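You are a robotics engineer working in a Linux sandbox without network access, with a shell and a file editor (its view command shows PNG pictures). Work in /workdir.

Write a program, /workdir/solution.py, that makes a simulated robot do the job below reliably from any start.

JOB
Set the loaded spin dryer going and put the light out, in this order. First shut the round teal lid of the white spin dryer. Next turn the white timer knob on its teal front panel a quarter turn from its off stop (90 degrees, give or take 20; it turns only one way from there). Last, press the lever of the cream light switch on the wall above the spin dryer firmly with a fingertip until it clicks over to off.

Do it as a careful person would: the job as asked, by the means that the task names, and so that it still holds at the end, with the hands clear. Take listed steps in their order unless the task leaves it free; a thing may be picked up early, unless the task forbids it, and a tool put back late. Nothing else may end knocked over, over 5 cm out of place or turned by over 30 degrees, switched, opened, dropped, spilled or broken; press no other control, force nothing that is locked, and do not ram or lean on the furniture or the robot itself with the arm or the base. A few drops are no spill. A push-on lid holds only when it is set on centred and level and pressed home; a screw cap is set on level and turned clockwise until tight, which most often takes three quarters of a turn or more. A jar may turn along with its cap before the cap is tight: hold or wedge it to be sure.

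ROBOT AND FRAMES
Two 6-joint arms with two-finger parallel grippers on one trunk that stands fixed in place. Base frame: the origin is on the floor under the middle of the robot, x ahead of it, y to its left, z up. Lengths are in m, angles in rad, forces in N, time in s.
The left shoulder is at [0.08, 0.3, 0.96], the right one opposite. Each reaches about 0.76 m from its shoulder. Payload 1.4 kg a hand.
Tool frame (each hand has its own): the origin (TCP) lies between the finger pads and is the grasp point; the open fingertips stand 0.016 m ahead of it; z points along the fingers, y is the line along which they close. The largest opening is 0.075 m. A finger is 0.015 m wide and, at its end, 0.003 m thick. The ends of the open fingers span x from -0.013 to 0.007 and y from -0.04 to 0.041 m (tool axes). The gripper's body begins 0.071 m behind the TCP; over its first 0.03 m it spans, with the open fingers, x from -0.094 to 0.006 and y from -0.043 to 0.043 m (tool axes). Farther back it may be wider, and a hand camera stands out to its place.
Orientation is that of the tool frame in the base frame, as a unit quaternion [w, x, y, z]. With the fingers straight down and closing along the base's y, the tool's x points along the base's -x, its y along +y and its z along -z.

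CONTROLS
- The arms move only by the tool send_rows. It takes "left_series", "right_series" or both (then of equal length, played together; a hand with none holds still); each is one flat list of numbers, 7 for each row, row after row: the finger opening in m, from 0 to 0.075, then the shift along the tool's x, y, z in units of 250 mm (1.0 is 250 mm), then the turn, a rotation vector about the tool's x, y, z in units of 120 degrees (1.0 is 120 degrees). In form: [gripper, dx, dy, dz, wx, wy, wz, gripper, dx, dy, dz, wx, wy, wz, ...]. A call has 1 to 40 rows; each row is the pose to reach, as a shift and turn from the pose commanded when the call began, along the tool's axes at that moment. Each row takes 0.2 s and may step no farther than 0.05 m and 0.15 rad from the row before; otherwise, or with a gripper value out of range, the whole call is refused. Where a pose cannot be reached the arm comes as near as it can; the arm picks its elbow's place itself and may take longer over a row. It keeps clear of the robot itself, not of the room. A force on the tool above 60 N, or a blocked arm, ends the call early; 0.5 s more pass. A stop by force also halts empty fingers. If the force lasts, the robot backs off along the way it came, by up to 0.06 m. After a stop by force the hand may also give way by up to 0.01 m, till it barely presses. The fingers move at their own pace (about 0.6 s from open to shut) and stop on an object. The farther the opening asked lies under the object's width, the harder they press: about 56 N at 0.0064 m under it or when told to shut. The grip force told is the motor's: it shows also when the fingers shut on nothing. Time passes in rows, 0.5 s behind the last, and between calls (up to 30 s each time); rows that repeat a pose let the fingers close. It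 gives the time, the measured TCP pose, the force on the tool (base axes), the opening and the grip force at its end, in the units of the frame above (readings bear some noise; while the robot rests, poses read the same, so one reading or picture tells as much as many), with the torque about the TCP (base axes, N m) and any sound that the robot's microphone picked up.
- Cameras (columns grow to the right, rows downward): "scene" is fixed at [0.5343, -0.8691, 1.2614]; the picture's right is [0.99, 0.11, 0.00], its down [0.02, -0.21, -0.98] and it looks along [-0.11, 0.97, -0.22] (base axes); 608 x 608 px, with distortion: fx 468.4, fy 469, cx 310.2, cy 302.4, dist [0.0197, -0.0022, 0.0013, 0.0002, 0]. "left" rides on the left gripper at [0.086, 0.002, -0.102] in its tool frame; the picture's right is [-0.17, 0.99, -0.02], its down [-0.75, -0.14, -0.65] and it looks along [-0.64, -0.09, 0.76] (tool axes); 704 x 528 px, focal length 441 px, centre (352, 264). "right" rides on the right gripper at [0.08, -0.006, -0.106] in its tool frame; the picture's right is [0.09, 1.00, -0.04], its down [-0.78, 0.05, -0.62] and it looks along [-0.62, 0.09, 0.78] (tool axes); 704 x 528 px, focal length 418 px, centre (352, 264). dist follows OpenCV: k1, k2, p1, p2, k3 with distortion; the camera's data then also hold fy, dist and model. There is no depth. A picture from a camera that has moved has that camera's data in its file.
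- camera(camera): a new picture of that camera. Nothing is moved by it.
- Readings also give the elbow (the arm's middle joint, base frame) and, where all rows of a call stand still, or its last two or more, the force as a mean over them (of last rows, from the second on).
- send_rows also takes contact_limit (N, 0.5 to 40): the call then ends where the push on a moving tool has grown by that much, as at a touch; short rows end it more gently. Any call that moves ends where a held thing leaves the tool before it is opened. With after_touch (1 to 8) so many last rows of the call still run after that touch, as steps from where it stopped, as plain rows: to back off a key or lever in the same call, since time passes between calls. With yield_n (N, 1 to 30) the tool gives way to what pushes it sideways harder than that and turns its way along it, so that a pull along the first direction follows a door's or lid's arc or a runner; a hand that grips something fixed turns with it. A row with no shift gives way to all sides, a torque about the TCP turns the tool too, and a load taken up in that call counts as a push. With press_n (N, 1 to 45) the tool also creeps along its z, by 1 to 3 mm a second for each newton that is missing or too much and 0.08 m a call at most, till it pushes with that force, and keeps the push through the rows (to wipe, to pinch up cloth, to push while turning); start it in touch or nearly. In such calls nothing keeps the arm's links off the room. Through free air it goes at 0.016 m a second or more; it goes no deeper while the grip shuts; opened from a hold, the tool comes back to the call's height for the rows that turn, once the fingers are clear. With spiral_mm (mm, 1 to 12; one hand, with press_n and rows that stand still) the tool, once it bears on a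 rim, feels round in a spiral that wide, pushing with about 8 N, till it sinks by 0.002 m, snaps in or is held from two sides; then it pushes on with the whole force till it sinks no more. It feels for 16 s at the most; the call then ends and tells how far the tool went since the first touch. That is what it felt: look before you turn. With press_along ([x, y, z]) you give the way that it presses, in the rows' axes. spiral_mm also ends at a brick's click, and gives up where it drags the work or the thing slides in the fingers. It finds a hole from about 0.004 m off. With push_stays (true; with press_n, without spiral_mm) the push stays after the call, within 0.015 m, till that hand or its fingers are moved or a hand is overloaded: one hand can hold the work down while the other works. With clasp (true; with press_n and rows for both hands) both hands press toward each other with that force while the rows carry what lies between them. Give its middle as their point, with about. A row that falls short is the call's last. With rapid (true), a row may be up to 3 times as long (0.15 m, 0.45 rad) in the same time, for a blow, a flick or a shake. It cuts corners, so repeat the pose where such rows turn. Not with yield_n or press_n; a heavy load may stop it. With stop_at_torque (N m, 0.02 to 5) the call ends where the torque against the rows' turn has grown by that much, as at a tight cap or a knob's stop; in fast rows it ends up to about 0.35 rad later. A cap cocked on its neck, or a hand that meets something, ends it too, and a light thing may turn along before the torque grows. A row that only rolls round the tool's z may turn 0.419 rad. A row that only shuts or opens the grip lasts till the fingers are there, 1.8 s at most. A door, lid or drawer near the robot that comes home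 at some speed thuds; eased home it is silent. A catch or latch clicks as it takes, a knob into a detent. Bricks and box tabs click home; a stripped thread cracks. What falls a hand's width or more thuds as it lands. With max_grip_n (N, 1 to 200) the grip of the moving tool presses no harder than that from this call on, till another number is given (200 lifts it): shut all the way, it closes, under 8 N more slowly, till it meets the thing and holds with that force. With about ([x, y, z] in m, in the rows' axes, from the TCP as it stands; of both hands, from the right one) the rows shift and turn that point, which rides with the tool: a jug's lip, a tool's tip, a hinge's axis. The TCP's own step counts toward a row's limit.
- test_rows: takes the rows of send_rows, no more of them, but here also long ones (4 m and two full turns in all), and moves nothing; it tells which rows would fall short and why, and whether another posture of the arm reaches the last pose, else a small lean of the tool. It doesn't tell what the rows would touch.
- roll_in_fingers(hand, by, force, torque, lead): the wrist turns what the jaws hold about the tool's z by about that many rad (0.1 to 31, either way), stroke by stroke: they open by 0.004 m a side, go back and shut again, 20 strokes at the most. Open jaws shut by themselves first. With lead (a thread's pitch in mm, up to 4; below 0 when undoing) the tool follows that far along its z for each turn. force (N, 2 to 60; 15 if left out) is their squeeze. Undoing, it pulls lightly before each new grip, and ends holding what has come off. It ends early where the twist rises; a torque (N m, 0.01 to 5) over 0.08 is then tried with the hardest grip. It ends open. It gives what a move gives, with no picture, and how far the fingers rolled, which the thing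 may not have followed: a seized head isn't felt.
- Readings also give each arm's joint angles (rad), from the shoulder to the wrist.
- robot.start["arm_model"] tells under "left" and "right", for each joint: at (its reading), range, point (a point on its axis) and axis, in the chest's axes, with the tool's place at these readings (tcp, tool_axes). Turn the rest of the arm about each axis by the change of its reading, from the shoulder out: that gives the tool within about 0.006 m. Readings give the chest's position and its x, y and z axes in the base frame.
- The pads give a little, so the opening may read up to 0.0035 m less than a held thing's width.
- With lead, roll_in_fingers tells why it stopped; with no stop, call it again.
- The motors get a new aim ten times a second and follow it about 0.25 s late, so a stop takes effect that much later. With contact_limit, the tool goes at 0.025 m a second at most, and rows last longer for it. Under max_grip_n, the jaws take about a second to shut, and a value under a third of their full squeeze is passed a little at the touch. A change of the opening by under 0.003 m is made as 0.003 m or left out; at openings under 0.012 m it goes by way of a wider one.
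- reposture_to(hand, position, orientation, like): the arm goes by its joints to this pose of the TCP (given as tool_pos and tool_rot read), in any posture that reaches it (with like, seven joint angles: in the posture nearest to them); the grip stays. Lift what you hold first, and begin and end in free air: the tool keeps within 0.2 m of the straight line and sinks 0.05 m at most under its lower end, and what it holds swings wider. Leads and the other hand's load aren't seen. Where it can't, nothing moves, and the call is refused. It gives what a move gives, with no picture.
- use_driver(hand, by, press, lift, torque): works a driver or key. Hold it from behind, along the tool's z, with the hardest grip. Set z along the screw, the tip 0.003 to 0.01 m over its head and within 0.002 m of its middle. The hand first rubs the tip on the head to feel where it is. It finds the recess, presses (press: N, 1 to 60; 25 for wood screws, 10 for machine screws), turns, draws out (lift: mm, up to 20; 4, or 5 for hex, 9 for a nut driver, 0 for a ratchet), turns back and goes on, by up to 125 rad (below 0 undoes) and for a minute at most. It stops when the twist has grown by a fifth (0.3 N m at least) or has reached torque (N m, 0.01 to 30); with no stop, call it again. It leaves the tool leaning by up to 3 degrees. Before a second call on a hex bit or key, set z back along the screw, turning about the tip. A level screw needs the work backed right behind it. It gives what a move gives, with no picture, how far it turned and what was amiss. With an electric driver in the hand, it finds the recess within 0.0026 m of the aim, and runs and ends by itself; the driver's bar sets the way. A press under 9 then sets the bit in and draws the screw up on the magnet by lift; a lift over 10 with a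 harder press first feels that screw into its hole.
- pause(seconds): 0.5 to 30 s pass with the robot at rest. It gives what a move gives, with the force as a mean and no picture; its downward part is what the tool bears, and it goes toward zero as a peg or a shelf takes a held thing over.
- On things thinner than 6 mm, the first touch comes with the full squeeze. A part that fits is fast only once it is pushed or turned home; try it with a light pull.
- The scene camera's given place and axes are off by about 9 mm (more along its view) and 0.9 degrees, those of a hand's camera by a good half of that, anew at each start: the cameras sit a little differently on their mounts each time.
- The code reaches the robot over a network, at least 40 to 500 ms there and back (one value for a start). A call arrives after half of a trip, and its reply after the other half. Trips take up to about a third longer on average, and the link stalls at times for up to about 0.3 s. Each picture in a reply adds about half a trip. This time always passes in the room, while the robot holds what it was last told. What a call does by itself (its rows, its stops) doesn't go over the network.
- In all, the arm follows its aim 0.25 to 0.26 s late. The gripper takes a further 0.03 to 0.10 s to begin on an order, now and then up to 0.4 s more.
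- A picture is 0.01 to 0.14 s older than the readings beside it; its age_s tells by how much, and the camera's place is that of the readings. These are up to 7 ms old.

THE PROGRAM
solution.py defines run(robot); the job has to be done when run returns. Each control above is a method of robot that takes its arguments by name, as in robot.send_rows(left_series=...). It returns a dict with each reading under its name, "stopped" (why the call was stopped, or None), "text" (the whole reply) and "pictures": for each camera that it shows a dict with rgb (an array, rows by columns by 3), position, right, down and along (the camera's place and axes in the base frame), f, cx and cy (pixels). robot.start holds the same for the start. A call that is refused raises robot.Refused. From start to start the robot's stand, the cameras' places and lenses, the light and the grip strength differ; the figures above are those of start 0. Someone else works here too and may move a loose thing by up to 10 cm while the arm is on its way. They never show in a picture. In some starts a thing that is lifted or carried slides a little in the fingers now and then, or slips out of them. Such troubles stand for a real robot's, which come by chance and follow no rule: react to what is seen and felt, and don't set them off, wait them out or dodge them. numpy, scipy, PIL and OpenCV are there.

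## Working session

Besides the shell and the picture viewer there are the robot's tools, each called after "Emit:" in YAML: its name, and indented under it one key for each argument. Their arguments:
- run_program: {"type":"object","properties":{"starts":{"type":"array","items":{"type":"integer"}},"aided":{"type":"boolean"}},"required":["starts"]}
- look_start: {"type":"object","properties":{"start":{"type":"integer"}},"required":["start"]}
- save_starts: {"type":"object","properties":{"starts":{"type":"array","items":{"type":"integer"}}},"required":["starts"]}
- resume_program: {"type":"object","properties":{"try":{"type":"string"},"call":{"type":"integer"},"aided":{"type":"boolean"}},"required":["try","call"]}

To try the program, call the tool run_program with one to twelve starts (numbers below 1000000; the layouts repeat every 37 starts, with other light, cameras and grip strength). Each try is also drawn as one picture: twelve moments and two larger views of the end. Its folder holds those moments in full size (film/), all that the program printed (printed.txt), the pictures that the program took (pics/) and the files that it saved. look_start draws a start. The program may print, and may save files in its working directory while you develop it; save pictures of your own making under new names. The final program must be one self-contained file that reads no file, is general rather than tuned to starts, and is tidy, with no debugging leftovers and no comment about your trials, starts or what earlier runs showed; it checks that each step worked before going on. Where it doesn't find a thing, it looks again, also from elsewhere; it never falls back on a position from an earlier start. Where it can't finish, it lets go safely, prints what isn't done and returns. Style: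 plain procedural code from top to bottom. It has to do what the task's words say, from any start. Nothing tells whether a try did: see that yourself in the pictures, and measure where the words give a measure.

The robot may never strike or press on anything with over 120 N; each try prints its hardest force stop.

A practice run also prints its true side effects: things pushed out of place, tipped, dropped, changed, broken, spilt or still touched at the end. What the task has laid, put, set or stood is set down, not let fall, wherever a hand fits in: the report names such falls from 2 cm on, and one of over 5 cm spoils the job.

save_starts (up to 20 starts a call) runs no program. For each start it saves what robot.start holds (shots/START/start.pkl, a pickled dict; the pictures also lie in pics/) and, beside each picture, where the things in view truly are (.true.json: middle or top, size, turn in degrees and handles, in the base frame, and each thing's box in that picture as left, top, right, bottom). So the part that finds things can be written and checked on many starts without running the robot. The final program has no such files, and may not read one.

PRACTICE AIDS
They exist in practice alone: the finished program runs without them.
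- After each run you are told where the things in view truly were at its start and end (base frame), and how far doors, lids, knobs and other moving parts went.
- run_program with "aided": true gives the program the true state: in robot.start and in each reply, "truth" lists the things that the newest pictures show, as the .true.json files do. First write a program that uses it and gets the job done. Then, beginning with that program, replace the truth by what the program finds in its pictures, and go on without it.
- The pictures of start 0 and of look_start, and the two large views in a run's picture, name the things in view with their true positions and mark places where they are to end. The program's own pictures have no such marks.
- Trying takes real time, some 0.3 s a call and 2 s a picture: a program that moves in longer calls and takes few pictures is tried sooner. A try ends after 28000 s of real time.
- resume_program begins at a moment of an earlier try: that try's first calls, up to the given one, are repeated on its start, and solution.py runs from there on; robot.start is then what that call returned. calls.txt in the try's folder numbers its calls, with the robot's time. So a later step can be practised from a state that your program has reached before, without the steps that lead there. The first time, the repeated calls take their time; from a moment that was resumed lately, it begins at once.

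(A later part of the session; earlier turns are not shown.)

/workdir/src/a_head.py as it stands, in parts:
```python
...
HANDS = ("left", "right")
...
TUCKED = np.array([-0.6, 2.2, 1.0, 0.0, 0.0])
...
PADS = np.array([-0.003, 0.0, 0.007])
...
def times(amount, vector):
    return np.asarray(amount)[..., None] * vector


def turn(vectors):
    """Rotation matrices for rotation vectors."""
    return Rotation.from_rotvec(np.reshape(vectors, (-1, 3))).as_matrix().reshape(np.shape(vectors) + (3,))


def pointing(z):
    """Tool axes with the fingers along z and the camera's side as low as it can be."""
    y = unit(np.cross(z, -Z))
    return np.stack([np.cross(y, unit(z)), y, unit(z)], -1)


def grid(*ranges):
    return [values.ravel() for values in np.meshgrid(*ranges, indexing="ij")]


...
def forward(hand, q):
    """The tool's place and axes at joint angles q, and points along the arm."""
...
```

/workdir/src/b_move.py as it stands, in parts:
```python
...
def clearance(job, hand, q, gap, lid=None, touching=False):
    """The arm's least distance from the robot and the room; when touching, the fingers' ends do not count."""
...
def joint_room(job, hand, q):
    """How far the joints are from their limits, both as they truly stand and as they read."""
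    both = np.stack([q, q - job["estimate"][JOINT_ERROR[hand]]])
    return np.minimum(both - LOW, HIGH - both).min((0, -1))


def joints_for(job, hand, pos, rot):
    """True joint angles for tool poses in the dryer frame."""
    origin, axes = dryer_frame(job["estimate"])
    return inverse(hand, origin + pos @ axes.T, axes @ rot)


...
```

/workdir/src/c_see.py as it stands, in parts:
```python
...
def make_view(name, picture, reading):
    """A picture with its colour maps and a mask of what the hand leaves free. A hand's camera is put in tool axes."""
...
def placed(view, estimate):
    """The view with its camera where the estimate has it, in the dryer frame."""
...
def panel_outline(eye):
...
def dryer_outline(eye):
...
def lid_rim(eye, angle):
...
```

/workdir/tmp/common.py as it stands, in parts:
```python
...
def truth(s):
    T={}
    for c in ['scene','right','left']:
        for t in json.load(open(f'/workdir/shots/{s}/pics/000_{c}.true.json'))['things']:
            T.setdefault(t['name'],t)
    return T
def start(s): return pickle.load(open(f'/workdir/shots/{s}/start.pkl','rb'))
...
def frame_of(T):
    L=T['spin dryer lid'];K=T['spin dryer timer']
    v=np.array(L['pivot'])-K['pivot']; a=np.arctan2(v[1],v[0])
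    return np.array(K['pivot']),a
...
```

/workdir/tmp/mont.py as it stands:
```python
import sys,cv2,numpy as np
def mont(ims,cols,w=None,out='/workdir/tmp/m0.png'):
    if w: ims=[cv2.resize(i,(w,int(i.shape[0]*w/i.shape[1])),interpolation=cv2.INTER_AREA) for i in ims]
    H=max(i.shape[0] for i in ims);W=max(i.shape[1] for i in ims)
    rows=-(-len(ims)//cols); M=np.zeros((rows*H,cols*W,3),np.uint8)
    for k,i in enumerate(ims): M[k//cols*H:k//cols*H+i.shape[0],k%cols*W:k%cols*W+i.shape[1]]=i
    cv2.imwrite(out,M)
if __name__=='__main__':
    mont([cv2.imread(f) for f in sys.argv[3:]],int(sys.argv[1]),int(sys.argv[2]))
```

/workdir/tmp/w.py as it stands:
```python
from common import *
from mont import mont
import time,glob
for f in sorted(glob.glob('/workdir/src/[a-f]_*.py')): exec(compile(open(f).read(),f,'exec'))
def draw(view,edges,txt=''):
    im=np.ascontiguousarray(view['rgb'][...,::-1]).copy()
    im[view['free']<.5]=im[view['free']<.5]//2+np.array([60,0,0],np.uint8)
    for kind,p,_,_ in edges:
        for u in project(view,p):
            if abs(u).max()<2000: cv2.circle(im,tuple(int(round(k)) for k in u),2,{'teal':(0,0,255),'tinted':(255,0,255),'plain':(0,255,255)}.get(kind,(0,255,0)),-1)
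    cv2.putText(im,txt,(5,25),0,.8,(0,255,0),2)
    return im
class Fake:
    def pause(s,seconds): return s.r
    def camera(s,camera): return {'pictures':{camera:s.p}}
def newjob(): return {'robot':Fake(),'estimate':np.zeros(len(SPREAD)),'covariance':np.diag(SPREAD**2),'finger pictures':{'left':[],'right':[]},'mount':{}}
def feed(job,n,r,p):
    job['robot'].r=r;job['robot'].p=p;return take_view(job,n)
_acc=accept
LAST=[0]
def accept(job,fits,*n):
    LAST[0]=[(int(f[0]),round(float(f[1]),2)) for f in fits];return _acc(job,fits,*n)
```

Emit:
run_program:
  starts: [0,4,15]
  aided: true

```text
start 0: the program crashed; ended at 249 s after 154 calls; force stops 0; side effects: none; picture: runs/008_start0/film.png
truly, at the start (base frame, m): spin dryer lid middle [0.728, 0.126, 0.97], turned to 68.3 degrees (shut 0.0, open 88.0); spin dryer timer middle [0.517, -0.089, 0.673], turned to 0.0 degrees (shut 0.0, open 180.0); sink light switch middle [0.704, 0.301, 1.251], turned to 36.0 degrees (shut 0.0, open 36.0); spin dryer plug middle [0.68, 0.333, 0.618], turned -45.0 degrees; spin dryer basket middle [0.661, 0.058, 0.624], turned to 0.0 degrees (shut 0.0, open 360.0)
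truly, at the end (base frame, m): spin dryer lid middle [0.66, 0.057, 0.809], turned to -0.0 degrees (shut 0.0, open 88.0); spin dryer timer middle [0.517, -0.089, 0.673], turned to 47.6 degrees (shut 0.0, open 180.0); sink light switch middle [0.704, 0.301, 1.251], turned to 36.0 degrees (shut 0.0, open 36.0); spin dryer basket middle [0.661, 0.058, 0.624], turned to 59278.1 degrees (shut 0.0, open 360.0)
truly, parts that move: spin dryer lid turns from 0 (shut) to 88 (open) degrees: 68.3 at the start, -0 to 68.3 on the way, -0 at the end; spin dryer timer turns from 0 (shut) to 180 (open) degrees: 0 at the start, 0 to 89.6 on the way, 47.6 at the end; sink light switch turns from 0 (shut) to 36 (open) degrees: 36 at the start, 36 to 36 on the way, 36 at the end; spin dryer basket turns from 0 (shut) to 360 (open) degrees: 0 at the start, 0 to 59278.1 on the way, 59278.1 at the end
 lag [-0. -2.  3.] F [-0.  1.  2.] g 0.0396 [-0.0, 3.8, 36.0]  
    r t 219.8 at [-0.023  0.001 -0.001] lag [-0. -0.  1.] F [-2. -1.  1.] g 0.0396 [-0.0, 39.0, 36.0]  
    r t 221.6 at [-0.023  0.001 -0.001] lag [-0. -0.  2.] F [-2.  1.  2.] g 0.075 [-0.0, 26.4, 36.0]  
    r t 223.1 at [-0.082 -0.011  0.007] lag [-3.  4. -6.] F [ 2. -1. -4.] g 0.075 [-0.0, 12.1, 36.0]  
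  view 26 right
  fit True 60 0.75 jump [0. 0. 0.] [ 0.  2. -0.] dryer [ 0.532 -0.078  0.674  0.805] sw [0. 0. 0.]
KNOB 4.7 [-0.0, 3.9, 36.0]
  choose right z [ 0.866 -0.192 -0.461] x [-0.5   -0.333 -0.799] joint 0.17 room 0.018
turn_knob
    r t 227.7 at [-0.087  0.016  0.027] lag [-4.  1. -6.] F [ 2. -1. -4.] g 0.075 [-0.0, 3.9, 36.0]  
  view 27 right
  fit True 64 0.8 jump [ 0.  0. -0.] [-0. -2. -1.] dryer [ 0.532 -0.078  0.674  0.805] sw [0. 0. 0.]
    r t 230.4 at [-0.051  0.005  0.022] lag [ 1. -2.  5.] F [-2.  1.  4.] g 0.075 [-0.0, 3.9, 36.0]  
    r t 231.2 at [-0.055  0.008  0.015] lag [-1. -0.  2.] F [-2. -1.  2.] g 0.075 [-0.0, 3.9, 36.0]  
    r t 232.0 at [-0.054  0.008  0.016] lag [-1.  0.  2.] F [-2.  1.  2.] g 0.075 [-0.0, 3.9, 36.0]  
    r t 233.2 at [-0.021 -0.001  0.003] lag [ 2. -2.  5.] F [-2.  0.  4.] g 0.075 [-0.0, 3.9, 36.0]  
    r t 234.0 at [-0.022 -0.     0.001] lag [ 2. -2.  5.] F [ 0. -1.  0.] g 0.075 [-0.0, 3.9, 36.0]  
    r t 236.9 at [-0.022  0.     0.001] lag [ 2. -1.  5.] F [-0. -1.  2.] g 0.0393 [-0.0, 3.9, 36.0]  
    r t 244.7 at [-0.022 -0.002  0.   ] lag [ 1. -2.  2.] F [-1. -3. -2.] g 0.0393 [-0.0, 86.7, 36.0]  
    r t 246.4 at [-0.022 -0.002  0.001] lag [ 1. -2.  3.] F [-2.  1.  3.] g 0.075 [-0.0, 74.1, 36.0]  
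    r t 248.1 at [-0.074 -0.024  0.009] lag [ 0.  4. -6.] F [ 1.  0. -1.] g 0.075 [-0.0, 59.6, 36.0]  
  view 28 right
  fit True 56 0.75 jump [0. 0. 0.] [-0.  2.  0.] dryer [ 0.532 -0.078  0.674  0.806] sw [0. 0. 0.]
KNOB 52.2 [-0.0, 49.3, 36.0]
Traceback (most recent call last):
  File "solution.py", line 936, in run
    try: _run(robot)
         ~~~~^^^^^^^
  File "solution.py", line 880, in run
    set_timer(job)
    ~~~~~~~~~^^^^^
  File "solution.py", line 850, in set_timer
    raise RuntimeError(f"the timer knob stands at {90 - np.degrees(left_to_turn):.0f} degrees")
RuntimeError: the timer knob stands at 52 degrees

start 4: the program crashed; ended at 183 s after 104 calls; force stops 0; side effects: none; picture: runs/008_start4/film.png
truly, at the start (base frame, m): spin dryer lid middle [0.428, 0.597, 0.926], turned to 40.5 degrees (shut 0.0, open 88.0); spin dryer timer middle [0.44, 0.358, 0.679], turned to 0.0 degrees (shut 0.0, open 180.0); sink light switch middle [0.281, 0.76, 1.257], turned to 36.0 degrees (shut 0.0, open 36.0); spin dryer plug middle [0.24, 0.765, 0.624], turned 3.0 degrees; spin dryer basket middle [0.43, 0.564, 0.63], turned to 0.0 degrees (shut 0.0, open 360.0)
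truly, at the end (base frame, m): spin dryer lid middle [0.43, 0.562, 0.815], turned to -0.0 degrees (shut 0.0, open 88.0); spin dryer timer middle [0.44, 0.358, 0.679], turned to 4.0 degrees (shut 0.0, open 180.0); sink light switch middle [0.281, 0.76, 1.257], turned to 36.0 degrees (shut 0.0, open 36.0); spin dryer basket middle [0.43, 0.564, 0.63], turned to 15435.5 degrees (shut 0.0, open 360.0)
truly, parts that move: spin dryer lid turns from 0 (shut) to 88 (open) degrees: 40.5 at the start, -0 to 40.5 on the way, -0 at the end; spin dryer timer turns from 0 (shut) to 180 (open) degrees: 0 at the start, 0 to 51.9 on the way, 4 at the end; sink light switch turns from 0 (shut) to 36 (open) degrees: 36 at the start, 36 to 36 on the way, 36 at the end; spin dryer basket turns from 0 (shut) to 360 (open) degrees: 0 at the start, 0 to 15435.5 on the way, 15435.5 at the end
] joint 0.10 room 0.014
turn_knob
    l t 147.0 at [-0.065  0.049  0.019] lag [ 1. -3.  1.] F [-0. -0.  1.] g 0.075 [-0.0, 4.0, 36.0]  
  view 21 left
  fit False 35 0.51 jump [0. 0. 0.] [0. 0. 0.] dryer [0.439 0.365 0.682 1.617] sw [0. 0. 0.]
  view 22 left
  fit False 36 0.53 jump [0. 0. 0.] [0. 0. 0.] dryer [0.439 0.365 0.682 1.617] sw [0. 0. 0.]
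    l t 154.5 at [-0.09   0.016  0.046] lag [ 3.  3. -5.] F [ 1.  1. -1.] g 0.075 [-0.0, 4.0, 36.0]  
  view 23 left
  fit True 65 0.77 jump [ 1. -2. -1.] [ 0.  0. -0.] dryer [0.439 0.365 0.682 1.617] sw [0. 0. 0.]
KNOB 9.1 [-0.0, 4.0, 36.0]
  choose left z [ 0.707 -0.666 -0.236] x [0.707 0.666 0.236] joint 0.10 room 0.014
turn_knob
    l t 160.5 at [-0.068  0.05   0.017] lag [-2. -2. -1.] F [-1.  1.  2.] g 0.075 [-0.0, 4.0, 36.0]  
  view 24 left
  fit False 49 0.54 jump [0. 0. 0.] [0. 0. 0.] dryer [0.439 0.365 0.682 1.617] sw [0. 0. 0.]
  view 25 left
  fit False 49 0.54 jump [0. 0. 0.] [0. 0. 0.] dryer [0.439 0.365 0.682 1.617] sw [0. 0. 0.]
    l t 167.9 at [-0.092  0.017  0.047] lag [ 2.  4. -4.] F [-3. -4. -4.] g 0.075 [-0.0, 4.0, 36.0]  
  view 26 left
  fit True 67 0.78 jump [ 1. -2. -1.] [ 0.  0. -0.] dryer [0.439 0.365 0.682 1.617] sw [0. 0. 0.]
KNOB 9.1 [-0.0, 4.0, 36.0]
  choose left z [ 0.707 -0.666 -0.237] x [0.707 0.666 0.237] joint 0.10 room 0.014
turn_knob
    l t 173.9 at [-0.067  0.048  0.017] lag [-0. -4. -1.] F [-1. -0.  1.] g 0.075 [-0.0, 4.0, 36.0]  
  view 27 left
  fit False 46 0.51 jump [0. 0. 0.] [0. 0. 0.] dryer [0.439 0.365 0.682 1.617] sw [0. 0. 0.]
  view 28 left
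  fit False 45 0.51 jump [0. 0. 0.] [0. 0. 0.] dryer [0.439 0.365 0.682 1.617] sw [0. 0. 0.]
    l t 181.5 at [-0.092  0.017  0.048] lag [ 2.  5. -4.] F [ 1.  1. -1.] g 0.075 [-0.0, 4.0, 36.0]  
  view 29 left
  fit True 67 0.79 jump [ 1. -1. -1.] [ 0.  0. -0.] dryer [0.438 0.365 0.682 1.617] sw [0. 0. 0.]
KNOB 8.9 [-0.0, 4.0, 36.0]
Traceback (most recent call last):
  File "solution.py", line 936, in run
    try: _run(robot)
         ~~~~^^^^^^^
  File "solution.py", line 880, in run
    set_timer(job)
    ~~~~~~~~~^^^^^
  File "solution.py", line 850, in set_timer
    raise RuntimeError(f"the timer knob stands at {90 - np.degrees(left_to_turn):.0f} degrees")
RuntimeError: the timer knob stands at 9 degrees

start 15: the program crashed; ended at 236 s after 137 calls; force stops 0; side effects: none; picture: runs/008_start15/film.png
truly, at the start (base frame, m): spin dryer lid middle [0.566, -0.101, 0.922], turned to 43.4 degrees (shut 0.0, open 88.0); spin dryer timer middle [0.374, -0.251, 0.669], turned to 0.0 degrees (shut 0.0, open 180.0); spin dryer basket middle [0.536, -0.124, 0.62], turned to 0.0 degrees (shut 0.0, open 360.0); spin dryer plug middle [0.589, 0.146, 0.614], turned -52.0 degrees
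truly, at the end (base frame, m): spin dryer lid middle [0.535, -0.125, 0.805], turned to -0.0 degrees (shut 0.0, open 88.0); spin dryer timer middle [0.374, -0.251, 0.669], turned to 3.8 degrees (shut 0.0, open 180.0); sink light switch middle [0.609, 0.111, 1.247], turned to 36.0 degrees (shut 0.0, open 36.0); spin dryer basket middle [0.536, -0.124, 0.62], turned to 51861.0 degrees (shut 0.0, open 360.0)
truly, parts that move: spin dryer lid turns from 0 (shut) to 88 (open) degrees: 43.4 at the start, -0 to 43.4 on the way, -0 at the end; spin dryer timer turns from 0 (shut) to 180 (open) degrees: 0 at the start, 0 to 49.7 on the way, 3.8 at the end; spin dryer basket turns from 0 (shut) to 360 (open) degrees: 0 at the start, 0 to 51861 on the way, 51861 at the end; sink light switch turns from 0 (shut) to 36 (open) degrees: 36 at the start, 36 to 36 on the way, 36 at the end
0.  2.] F [-1. -1.  3.] g 0.0747 [-0.0, 4.0, None]  
    r t 198.5 at [-0.052 -0.002  0.022] lag [-2.  0.  2.] F [-1. -1.  3.] g 0.0747 [-0.0, 4.0, None]  
    r t 199.7 at [-0.023  0.     0.002] lag [-1.  0.  3.] F [-1. -2.  3.] g 0.0747 [-0.0, 4.0, None]  
    r t 202.7 at [-0.022  0.001  0.003] lag [0. 1. 3.] F [-2. -1.  2.] g 0.0397 [-0.0, 4.0, None]  
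    r t 208.1 at [-0.023 -0.004  0.002] lag [-1. -2.  2.] F [-1.  3.  4.] g 0.0397 [-0.0, 49.1, None]  
    r t 209.8 at [-0.022 -0.005  0.001] lag [ 0. -3.  1.] F [-1.  1.  2.] g 0.0747 [-0.0, 36.4, None]  
    r t 213.0 at [-0.069 -0.026  0.02 ] lag [ 2.  3. -1.] F [ 0. -1. -2.] g 0.0747 [-0.0, 8.2, None]  
  view 26 right
  fit True 62 0.78 jump [0. 0. 0.] [ 2.  2. -0.] dryer [ 0.384 -0.249  0.672  0.658] sw [0. 0. 0.]
KNOB 9.2 [-0.0, 3.8, None]
  choose NONE
  choose right z [ 0.819  0.056 -0.571] x [-0.574  0.081 -0.815] joint 0.16 room 0.009
turn_knob
    r t 217.7 at [-0.079  0.     0.04 ] lag [-1.  3. -1.] F [ 0.  0. -6.] g 0.0747 [-0.0, 3.8, 36.0]  
  view 27 right
  fit True 74 0.83 jump [-0. -0. -0.] [ 0. -1. -0.] dryer [ 0.384 -0.249  0.672  0.658] sw [0. 0. 0.]
    r t 220.6 at [-0.05  -0.003  0.022] lag [ 1. -1.  1.] F [ 0. -0.  5.] g 0.0747 [-0.0, 3.8, None]  
    r t 221.8 at [-0.024  0.     0.003] lag [-1.  1.  1.] F [-2. -2.  4.] g 0.0747 [-0.0, 3.8, None]  
    r t 224.8 at [-0.022  0.     0.002] lag [0. 1. 1.] F [-1.  1. -0.] g 0.0399 [-0.0, 3.8, None]  
    r t 230.3 at [-0.023 -0.003  0.002] lag [-1. -2.  1.] F [-3.  1.  7.] g 0.0397 [-0.0, 47.5, None]  
    r t 232.1 at [-0.023 -0.002  0.002] lag [-0. -1.  1.] F [-1.  2.  4.] g 0.0747 [-0.0, 34.0, None]  
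    r t 234.9 at [-0.07  -0.03   0.021] lag [ 2. -1.  0.] F [2. 0. 1.] g 0.0747 [-0.0, 8.9, None]  
  view 28 right
  fit True 67 0.82 jump [0. 0. 0.] [ 2.  2. -0.] dryer [ 0.384 -0.249  0.672  0.658] sw [0. 0. 0.]
KNOB 9.1 [-0.0, 3.8, None]
Traceback (most recent call last):
  File "solution.py", line 936, in run
    try: _run(robot)
         ~~~~^^^^^^^
  File "solution.py", line 880, in run
    set_timer(job)
    ~~~~~~~~~^^^^^
  File "solution.py", line 850, in set_timer
    raise RuntimeError(f"the timer knob stands at {90 - np.degrees(left_to_turn):.0f} degrees")
RuntimeError: the timer knob stands at 9 degrees
```

```bash
cd /workdir; cut -c1-170 runs/008_start0/printed.txt | head -90
```

```text
    l t 3.0 at [0.265 0.299 1.003] lag [ 1. -0.  1.] F [2. 3. 2.] g 0.075 [68.3, 0.0, 36.0]  
    r t 6.0 at [ 0.267 -0.298  1.003] lag [3. 0. 1.] F [ 2. -2.  3.] g 0.075 [68.3, 0.0, 36.0]  
  view 0 scene
  fit True 152 0.91 jump [-164.  141. -677.] [-588.  317. -677.] dryer [ 0.506 -0.083  0.677  0.79 ] sw [0. 0. 0.]
    l t 9.7 at [0.014 0.389 0.327] lag [ 2. -1.  2.] F [ 1. -1.  2.] g 0.075 [68.3, 0.0, 36.0]  
    r t 11.5 at [-0.272  0.109  0.325] lag [-0. -1. -0.] F [-1. -1. -0.] g 0.075 [68.3, 0.0, 36.0]  
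  view 1 scene
  fit True 154 0.92 jump [0. 0. 1.] [0. 0. 1.] dryer [ 0.507 -0.083  0.676  0.791] sw [0. 0. 0.]
  view 2 left
  fit True 94 0.85 jump [-5. 18. -2.] [-1.  7.  1.] dryer [ 0.513 -0.087  0.674  0.791] sw [0. 0. 0.]
  view 3 right
  fit True 156 0.91 jump [-3.  0. -1.] [-11.   8.   8.] dryer [ 0.522 -0.087  0.675  0.792] sw [0. 0. 0.]
LID 67.5 [68.3, 0.0, 36.0]
survey
    l t 19.6 at [-0.002  0.095  0.288] lag [0. 4. 2.] F [-1.  9. -3.] g 0.075 [68.3, 0.0, 36.0]  
  view 4 left
  fit True 84 0.97 jump [ 3. -3.  3.] [-0. -1. -0.] dryer [ 0.52  -0.085  0.675  0.792] sw [0. 0. 0.]
    l t 23.6 at [0.005 0.188 0.179] lag [-2.  0. -1.] F [-0. -6. -1.] g 0.075 [68.3, 0.0, 36.0]  
  view 5 left
  fit False 32 0.84 jump [0. 0. 0.] [0. 0. 0.] dryer [ 0.52  -0.085  0.675  0.792] sw [0. 0. 0.]
    l t 27.1 at [-0.009  0.14   0.217] lag [1. 2. 2.] F [1. 5. 0.] g 0.075 [68.3, 0.0, 36.0]  
  view 6 left
  fit True 78 0.87 jump [ 1. -1. -0.] [-0. -0. -0.] dryer [ 0.52  -0.084  0.675  0.792] sw [0. 0. 0.]
    l t 31.2 at [0.009 0.399 0.33 ] lag [ 3. -1.  4.] F [-2. -3.  3.] g 0.075 [68.3, 0.0, 36.0]  
survey
    r t 34.5 at [-0.214 -0.175  0.258] lag [-2.  3. -0.] F [-0.  3.  0.] g 0.075 [68.3, 0.0, 36.0]  
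  view 7 right
  fit True 164 0.99 jump [-2.  1.  1.] [-15.  -7. -13.] dryer [ 0.526 -0.08   0.676  0.799] sw [0. 0. 0.]
    r t 40.2 at [0.005 0.133 0.224] lag [-0.  0.  2.] F [-10.  -1.  -2.] g 0.075 [68.3, 0.0, 36.0]  
  view 8 right
  fit True 74 0.8 jump [-2. -0.  1.] [-5.  8. -5.] dryer [ 0.529 -0.077  0.675  0.8  ] sw [0. 0. 0.]
    r t 44.8 at [-0.292  0.128  0.326] lag [2. 1. 1.] F [ 2. -1.  3.] g 0.075 [68.3, 0.0, 36.0]  
lower_lid
  choose left z [ 0.37  -0.85  -0.375] x [ 0.332  0.498 -0.801] joint 0.48 room 0.022
    l t 47.8 at [0.235 0.193 0.39 ] lag [-2.  3. -2.] F [-4.  5. -3.] g 0.075 [68.3, 0.0, 36.0]  
    l t 50.0 at [0.252 0.123 0.352] lag [-1.  4. -1.] F [-2.  5. -2.] g 0.075 [68.3, 0.0, 36.0]  
    l t 56.8 at [0.132 0.191 0.296] lag [ 2. -1. -2.] F [ 2. -5. -2.] g 0.075 [41.8, 0.0, 36.0]  
    l t 60.4 at [0.002 0.401 0.324] lag [-0. -1. -3.] F [ 1. -0. -2.] g 0.075 [41.8, 0.0, 36.0]  
    r t 61.6 at [-0.293  0.126  0.326] lag [ 1. -0.  1.] F [1. 1. 2.] g 0.075 [41.8, 0.0, 36.0]  
  view 9 scene
  fit True 152 0.91 jump [-0. -0.  0.] [-0. -0. -0.] dryer [ 0.529 -0.078  0.675  0.798] sw [0. 0. 0.]
  view 10 left
  fit True 87 0.75 jump [ 0. -0. -1.] [-0.  0. -0.] dryer [ 0.529 -0.077  0.676  0.799] sw [0. 0. 0.]
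  view 11 right
  fit True 143 0.83 jump [1. 0. 0.] [0. 4. 2.] dryer [ 0.53  -0.078  0.675  0.801] sw [0. 0. 0.]
LID 42.0 [41.8, 0.0, 36.0]
press_lid
  choose left z [ 0.197 -0.736 -0.648] x [-0.61   0.425 -0.668] joint 0.41 room 0.020
    l t 70.1 at [0.224 0.085 0.354] lag [ 0.  3. -0.] F [-4.  7. -4.] g 0.0 [41.8, 0.0, 36.0]  
    l t 74.5 at [0.121 0.078 0.165] lag [ 3. -0.  7.] F [-1.  5.  1.] g 0.0 [2.0, 0.0, 36.0]  
    l t 76.3 at [0.121 0.077 0.154] lag [ 3. -1. 36.] F [ 1.  2. 15.] g 0.0 [-0.0, 0.0, 36.0] {'heard': 'thud'} ['heard: thud']
    l t 78.7 at [0.127 0.079 0.222] lag [-1. -1. -7.] F [  3. -10.  -0.] g 0.0 [-0.0, 0.0, 36.0]  
felt True 0.0
    l t 81.7 at [0.005 0.4   0.328] lag [ 3. -4.  2.] F [ 1. -0.  3.] g 0.075 [-0.0, 0.0, 36.0]  
    r t 82.9 at [-0.291  0.126  0.329] lag [ 1. -1.  1.] F [2. 1. 1.] g 0.075 [-0.0, 0.0, 36.0]  
  view 12 scene
  fit True 143 0.86 jump [-0. -0.  0.] [ 0. -0. -0.] dryer [ 0.53  -0.078  0.675  0.8  ] sw [0. 0. 0.]
  view 13 left
  fit True 79 0.66 jump [ 1. -0. -1.] [ 0.  0. -0.] dryer [ 0.529 -0.078  0.675  0.801] sw [0. 0. 0.]
  view 14 right
  fit True 130 0.76 jump [0. 0. 0.] [0. 3. 2.] dryer [ 0.53  -0.078  0.675  0.802] sw [0. 0. 0.]
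LID 0.0 [-0.0, 0.0, 36.0]
  choose right z [ 0.906 -0.109 -0.408] x [-0.423 -0.235 -0.875] joint 0.14 room 0.027
turn_knob
    r t 91.6 at [-0.084  0.01   0.032] lag [ 2. -0.  2.] F [1. 0. 4.] g 0.075 [-0.0, 0.0, 36.0]  
  view 15 right
  fit True 64 0.75 jump [-0. -0.  0.] [-2.  3.  0.] dryer [ 0.531 -0.078  0.674  0.803] sw [0. 0. 0.]
    r t 94.2 at [-0.053  0.002  0.02 ] lag [ 1. -2.  5.] F [-2.  0.  3.] g 0.075 [-0.0, 0.0, 36.0]  
    r t 95.0 at [-0.055  0.004  0.013] lag [-0. -1.  3.] F [-2.  1.  5.] g 0.075 [-0.0, 0.0, 36.0]  
    r t 96.2 at [-0.022 -0.001  0.003] lag [ 2. -2.  7.] F [-2. -0.  4.] g 0.075 [-0.0, 0.0, 36.0]  
    r t 97.0 at [-0.023  0.001 -0.001] lag [ 1. -1.  5.] F [-1. -0.  3.] g 0.075 [-0.0, 0.0, 36.0]  
    r t 100.2 at [-0.023  0.    -0.001] lag [ 1. -2.  5.] F [-1. -1.  2.] g 0.0384 [-0.0, 0.1, 36.0]  
    r t 109.8 at [-0.023  0.     0.   ] lag [ 0. -1.  3.] F [-3.  1.  4.] g 0.0384 [-0.0, 89.6, 36.0]  
    r t 111.8 at [-0.023 -0.001  0.   ] lag [ 1. -1.  4.] F [-3.  2.  3.] g 0.075 [-0.0, 75.7, 36.0]  
    r t 113.4 at [-0.078 -0.021  0.   ] lag [-1.  3. -7.] F [ 3. -1. -5.] g 0.075 [-0.0, 61.1, 36.0]  
  view 16 right
  fit True 60 0.78 jump [0. 0. 0.] [-1.  5. -1.] dryer [ 0.531 -0.078  0.674  0.804] sw [0. 0. 0.]
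KNOB 53.4 [-0.0, 50.9, 36.0]
  choose right z [ 0.94   0.069 -0.335] x [-0.342  0.191 -0.92 ] joint 0.22 room 0.032
turn_knob
    r t 118.0 at [-0.092  0.001  0.017] lag [-3.  2. -5.] F [-0. -2. -6.] g 0.075 [-0.0, 20.4, 36.0]  
  view 17 right
  fit True 59 0.68 jump [-0.  0. -0.] [ 0. -1. -0.] dryer [ 0.531 -0.078  0.674  0.804] sw [0. 0. 0.]
    r t 120.6 at [-0.055 -0.004  0.017] lag [ 0. -2.  6.] F [-2. -1.  4.] g 0.075 [-0.0, 4.0, 36.0]  
    r t 121.5 at [-0.056 -0.003  0.01 ] lag [-1. -2.  4.] F [ 1. -1.  2.] g 0.075 [-0.0, 4.0, 36.0]  
    r t 122.6 at [-0.023  0.     0.002] lag [ 0. -2.  7.] F [-2.  1.  3.] g 0.075 [-0.0, 4.0, 36.0]  
    r t 123.5 at [-0.023  0.    -0.001] lag [-0. -2.  6.] F [-3.  1.  3.] g 0.075 [-0.0, 4.0, 36.0]  
    r t 126.5 at [-0.023  0.    -0.002] lag [ 0. -1.  4.] F [-2.  1.  2.] g 0.0396 [-0.0, 3.9, 36.0]  
    r t 130.2 at [-0.023  0.    -0.001] lag [-0. -1.  2.] F [-4.  2.  5.] g 0.0396 [-0.0, 39.3, 36.0]  
    r t 132.1 at [-0.022  0.    -0.001] lag [ 1. -1.  3.] F [-1.  0.  5.] g 0.0744 [-0.0, 26.5, 36.0]  
```

```bash
cd /workdir/tmp; cat >> w.py <<'EOF'
def load(run):
    out=[]
    for e in pickle.load(open(f'/workdir/runs/{run}/log.pkl','rb')):
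        out.append(e)
    return out
def view_of(e):
    rgb=cv2.imdecode(e['png'],1);v=make_view('scene',dict(e['view'],rgb=rgb),None);v.update(e['view'])
    v['free']=np.unpackbits(e['free'])[:rgb.shape[0]*rgb.shape[1]].reshape(rgb.shape[:2]).astype(np.float32)
    return v
EOF
cat > u3.py <<'EOF'
exec(open('w.py').read())
ims=[]
for run,ks in [('008_start0',[27,28]),('008_start4',[24,26]),('008_start15',[27,28])]:
    L=load(run)
    for k in ks:
        e=L[k];v=placed(view_of(e),e['after']);ims.append(draw(v,panel_outline(v['position']),run+' %d'%k))
mont(ims,3,600)
EOF
python3 u3.py
```

```text
(no output)
```

View /workdir/tmp/m0.png

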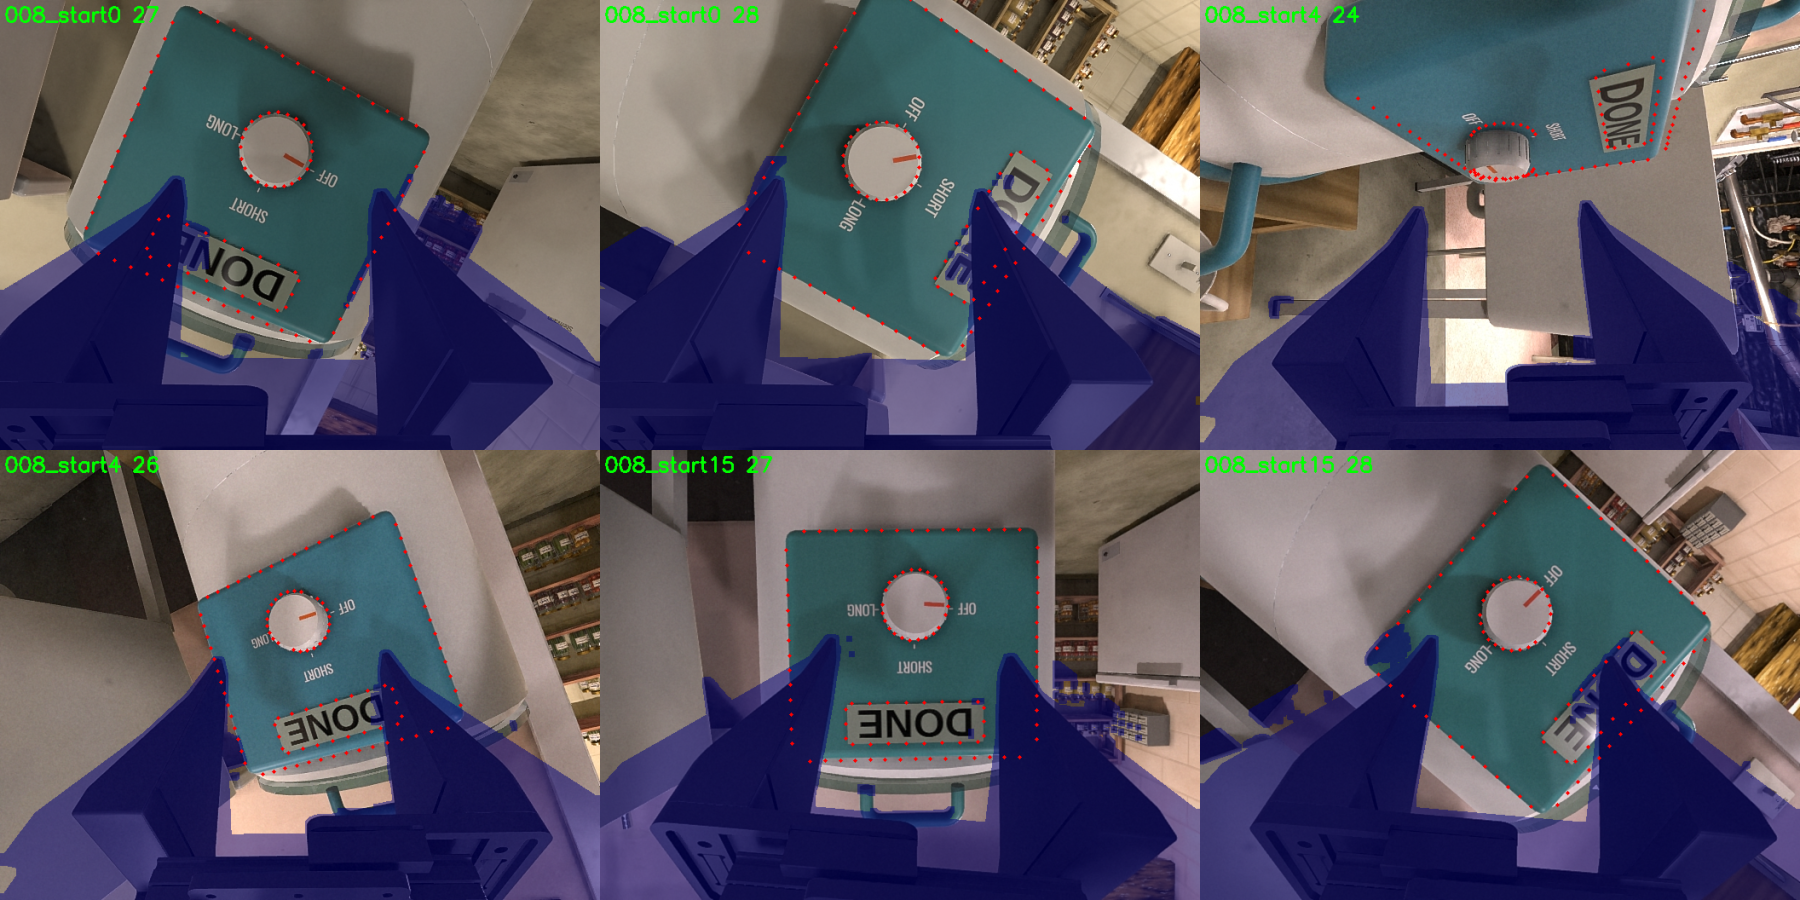

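```bash
cd /workdir/tmp; cat > u3.py <<'EOF'
exec(open('w.py').read())
ims=[]
for run,ks in [('008_start0',[15,16,17,12,13,14])]:
    L=load(run)
    for k in ks:
        e=L[k];v=placed(view_of(e),e['after']);ims.append(draw(v,(dryer_outline(v['position'])+[lid_rim(v['position'],0)]) if k<15 else [],run+' %d'%k))
mont(ims,3,600)
EOF
python3 u3.py
cat > feas3.py <<'EOF'
exec(open('w.py').read())
d=start(0);print([(j['range']) for j in d['arm_model']['left']['joints']] if 'joints' in d['arm_model']['left'] else d['arm_model']['left'])
def best(job,span,s0,s1,skew):
    a,b,c,middle,roll,k0,k1=(v[:,None] for v in grid(np.radians(s0),np.radians(s1),np.radians(s1),np.radians(np.arange(-90,91,5)),[0,np.pi],np.radians(skew),np.radians(skew)))
    t=np.linspace(-1,1,7)
    slant=a+np.where(t<0,b,c)*abs(t)
    sk=np.where(t<0,k0,k1)*abs(t)
    rot=turn(times(middle+t*np.radians(span)/2,X))@turn(times(sk,Z))@pointing(X-times(np.tan(slant),Z))@turn(times(roll,Z))
    pos=-0.015*X-rot@PADS
    out=[]
    for h in HANDS:
        q=joints_for(job,h,pos,rot);m=joint_room(job,h,q).min(-1);i=np.argsort(-m)[:1500]
        cl=clearance(job,h,q[i],.04,0,True).min(-1);sc=np.minimum(m[i]/.2,cl/.02);k=sc.argmax();j=i[k]
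        out.append((sc[k],'%s j%5.2f c%6.3f s%s m%3d r%d k%s'%(h[0],m[j],cl[k],np.degrees(slant[j,::3]).round(),round(np.degrees(middle[j,0])),roll[j,0],np.degrees(sk[j,::6]).round())))
    return max(out)[1]
for s in [4,6,26,32,5,10,13,15,17,18,19,20,21,27,33,0,2]:
    o,a=frame_of(truth(s));job=newjob();job['estimate'][:4]=np.r_[o,a];job['lid']=0
    job['reading']={}
    for h in HANDS:
        p,R,_=forward(h,np.r_[0,TUCKED]);x,y,z,w=Rotation.from_matrix(R).as_quat();job['reading'].update({h+'_tool_pos':p,h+'_tool_rot':[w,x,y,z]})
    print('%2d'%s,o,best(job,92,np.arange(5,51,2.5),[0],[0]),'|',best(job,92,np.arange(10,51,5),[-15,-7,0,7,15],[0]),'|',best(job,92,np.arange(10,51,5),[-10,0,10],[-7,0,7]))
EOF
python3 feas3.py
```

```text
{'at': [0.00576, 0.466, 0.0, 1.62717, 1.04441, 1.56451, -0.00454], 'range': [[-2.58309, 3.01942], [-1.53589, 2.05949], [0.0, 0.0], [0.03491, 3.05433], [-1.53589, 1.53589], [0.03491, 3.10669], [-2.05949, 2.05949]], 'point': [[0.06, 0.3, -0.0409], [0.08, 0.2999, 0.0], [0.08, 0.2999, 0.0], [0.1986, 0.2992, 0.2359], [0.4409, 0.2978, 0.1656], [0.4807, 0.2976, 0.0918], [0.4413, 0.2976, 0.0563]], 'axis': [[0.0, 0.0, -1.0], [0.0058, 1.0, 0.0], [0.0, 0.0, 0.0], [0.0058, 1.0, 0.0], [0.0058, 1.0, 0.0], [1.0, -0.0058, 0.0041], [-0.004, 0.0064, 1.0]], 'slides': [False, False, False, False, False, False, False], 'tcp': [0.3978, 0.2972, -0.0749], 'tool_axes': [[-0.9999, 0.0104, -0.0041], [0.0104, 0.9999, -0.0063], [0.004, -0.0064, -1.0]]}
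 4 [0.439 0.369 0.679] l j 0.23 c 0.019 s[42. 42. 42.] m-25 r3 k[0. 0.] | l j 0.22 c 0.030 s[42. 35. 35.] m-25 r3 k[0. 0.] | l j 0.29 c 0.029 s[40. 30. 40.] m-15 r3 k[ 7. -7.]
 6 [0.41  0.349 0.675] l j 0.19 c 0.020 s[42. 42. 42.] m-20 r3 k[0. 0.] | l j 0.23 c 0.023 s[45. 30. 45.] m-20 r3 k[0. 0.] | l j 0.29 c 0.027 s[45. 35. 35.] m-20 r3 k[ 7. -7.]
26 [0.442 0.34  0.674] l j 0.20 c 0.019 s[42. 42. 42.] m-25 r3 k[0. 0.] | l j 0.24 c 0.028 s[45. 30. 45.] m-25 r3 k[0. 0.] | l j 0.29 c 0.028 s[45. 35. 25.] m-25 r3 k[ 7. -7.]
32 [0.441 0.343 0.669] l j 0.19 c 0.019 s[42. 42. 42.] m-25 r3 k[0. 0.] | l j 0.23 c 0.028 s[45. 30. 45.] m-25 r3 k[0. 0.] | l j 0.28 c 0.028 s[45. 35. 35.] m-25 r3 k[ 7. -7.]
 5 [ 0.481 -0.135  0.672] r j 0.17 c 0.018 s[30. 30. 30.] m 30 r0 k[0. 0.] | r j 0.17 c 0.018 s[30. 30. 30.] m 30 r0 k[0. 0.] | r j 0.20 c 0.017 s[30. 30. 30.] m 25 r0 k[7. 0.]
10 [ 0.422 -0.216  0.678] r j 0.04 c 0.004 s[38. 38. 38.] m 25 r0 k[0. 0.] | r j 0.03 c 0.005 s[37. 30. 37.] m 25 r0 k[0. 0.] | r j 0.11 c 0.016 s[30. 20. 20.] m 30 r0 k[ 7. -7.]
13 [ 0.503 -0.163  0.669] r j 0.13 c 0.014 s[32. 32. 32.] m 15 r0 k[0. 0.] | r j 0.19 c 0.018 s[30. 30. 23.] m 25 r0 k[0. 0.] | r j 0.22 c 0.023 s[25. 25. 25.] m 30 r0 k[ 7. -7.]
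15 [ 0.383 -0.245  0.669] r j 0.01 c 0.004 s[38. 38. 38.] m 35 r0 k[0. 0.] | r j-0.00 c 0.005 s[37. 30. 37.] m 35 r0 k[0. 0.] | r j 0.05 c 0.009 s[35. 25. 15.] m 35 r0 k[ 7. -7.]
17 [ 0.458 -0.159  0.673] r j 0.07 c 0.009 s[35. 35. 35.] m 20 r0 k[0. 0.] | r j 0.12 c 0.015 s[32. 25. 18.] m 25 r0 k[0. 0.] | r j 0.20 c 0.023 s[25. 25. 15.] m 30 r0 k[ 7. -7.]
18 [ 0.449 -0.12   0.681] r j 0.12 c 0.014 s[32. 32. 32.] m 25 r0 k[0. 0.] | r j 0.12 c 0.015 s[32. 25. 32.] m 30 r0 k[0. 0.] | r j 0.20 c 0.015 s[30. 30. 30.] m 30 r0 k[ 7. -7.]
19 [ 0.44  -0.084  0.682] r j 0.14 c 0.014 s[32. 32. 32.] m 20 r0 k[0. 0.] | r j 0.12 c 0.009 s[30. 30. 37.] m 30 r0 k[0. 0.] | r j 0.28 c 0.008 s[35. 35. 35.] m 15 r0 k[7. 0.]
20 [ 0.474 -0.132  0.674] r j 0.14 c 0.018 s[30. 30. 30.] m 30 r0 k[0. 0.] | r j 0.16 c 0.015 s[32. 25. 32.] m 25 r0 k[0. 0.] | r j 0.23 c 0.015 s[30. 30. 30.] m 35 r0 k[ 7. -7.]
21 [ 0.385 -0.174  0.675] r j-0.01 c-0.000 s[40. 40. 40.] m 30 r0 k[0. 0.] | r j 0.01 c-0.000 s[40. 25. 25.] m 30 r0 k[0. 0.] | r j 0.09 c 0.009 s[35. 25. 25.] m 35 r0 k[ 7. -7.]
27 [ 0.448 -0.108  0.676] r j 0.13 c 0.014 s[32. 32. 32.] m 25 r0 k[0. 0.] | r j 0.10 c 0.015 s[32. 25. 32.] m 25 r0 k[0. 0.] | r j 0.22 c 0.009 s[35. 35. 35.] m 25 r0 k[0. 0.]
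33 [ 0.448 -0.087  0.67 ] r j 0.16 c 0.014 s[32. 32. 32.] m 25 r0 k[0. 0.] | r j 0.11 c 0.015 s[32. 25. 32.] m 25 r0 k[0. 0.] | r j 0.25 c 0.009 s[35. 35. 35.] m 25 r0 k[0. 0.]
 0 [ 0.524 -0.081  0.673] r j 0.27 c 0.027 s[25. 25. 25.] m 30 r0 k[0. 0.] | r j 0.27 c 0.027 s[25. 25. 25.] m 30 r0 k[0. 0.] | r j 0.29 c 0.023 s[25. 25. 25.] m 25 r0 k[7. 0.]
 2 [ 0.564 -0.128  0.668] r j 0.21 c 0.037 s[15. 15. 15.] m 35 r0 k[0. 0.] | r j 0.27 c 0.032 s[20. 20. 13.] m 25 r0 k[0. 0.] | r j 0.33 c 0.032 s[20. 20. 10.] m 35 r0 k[ 0. -7.]
```

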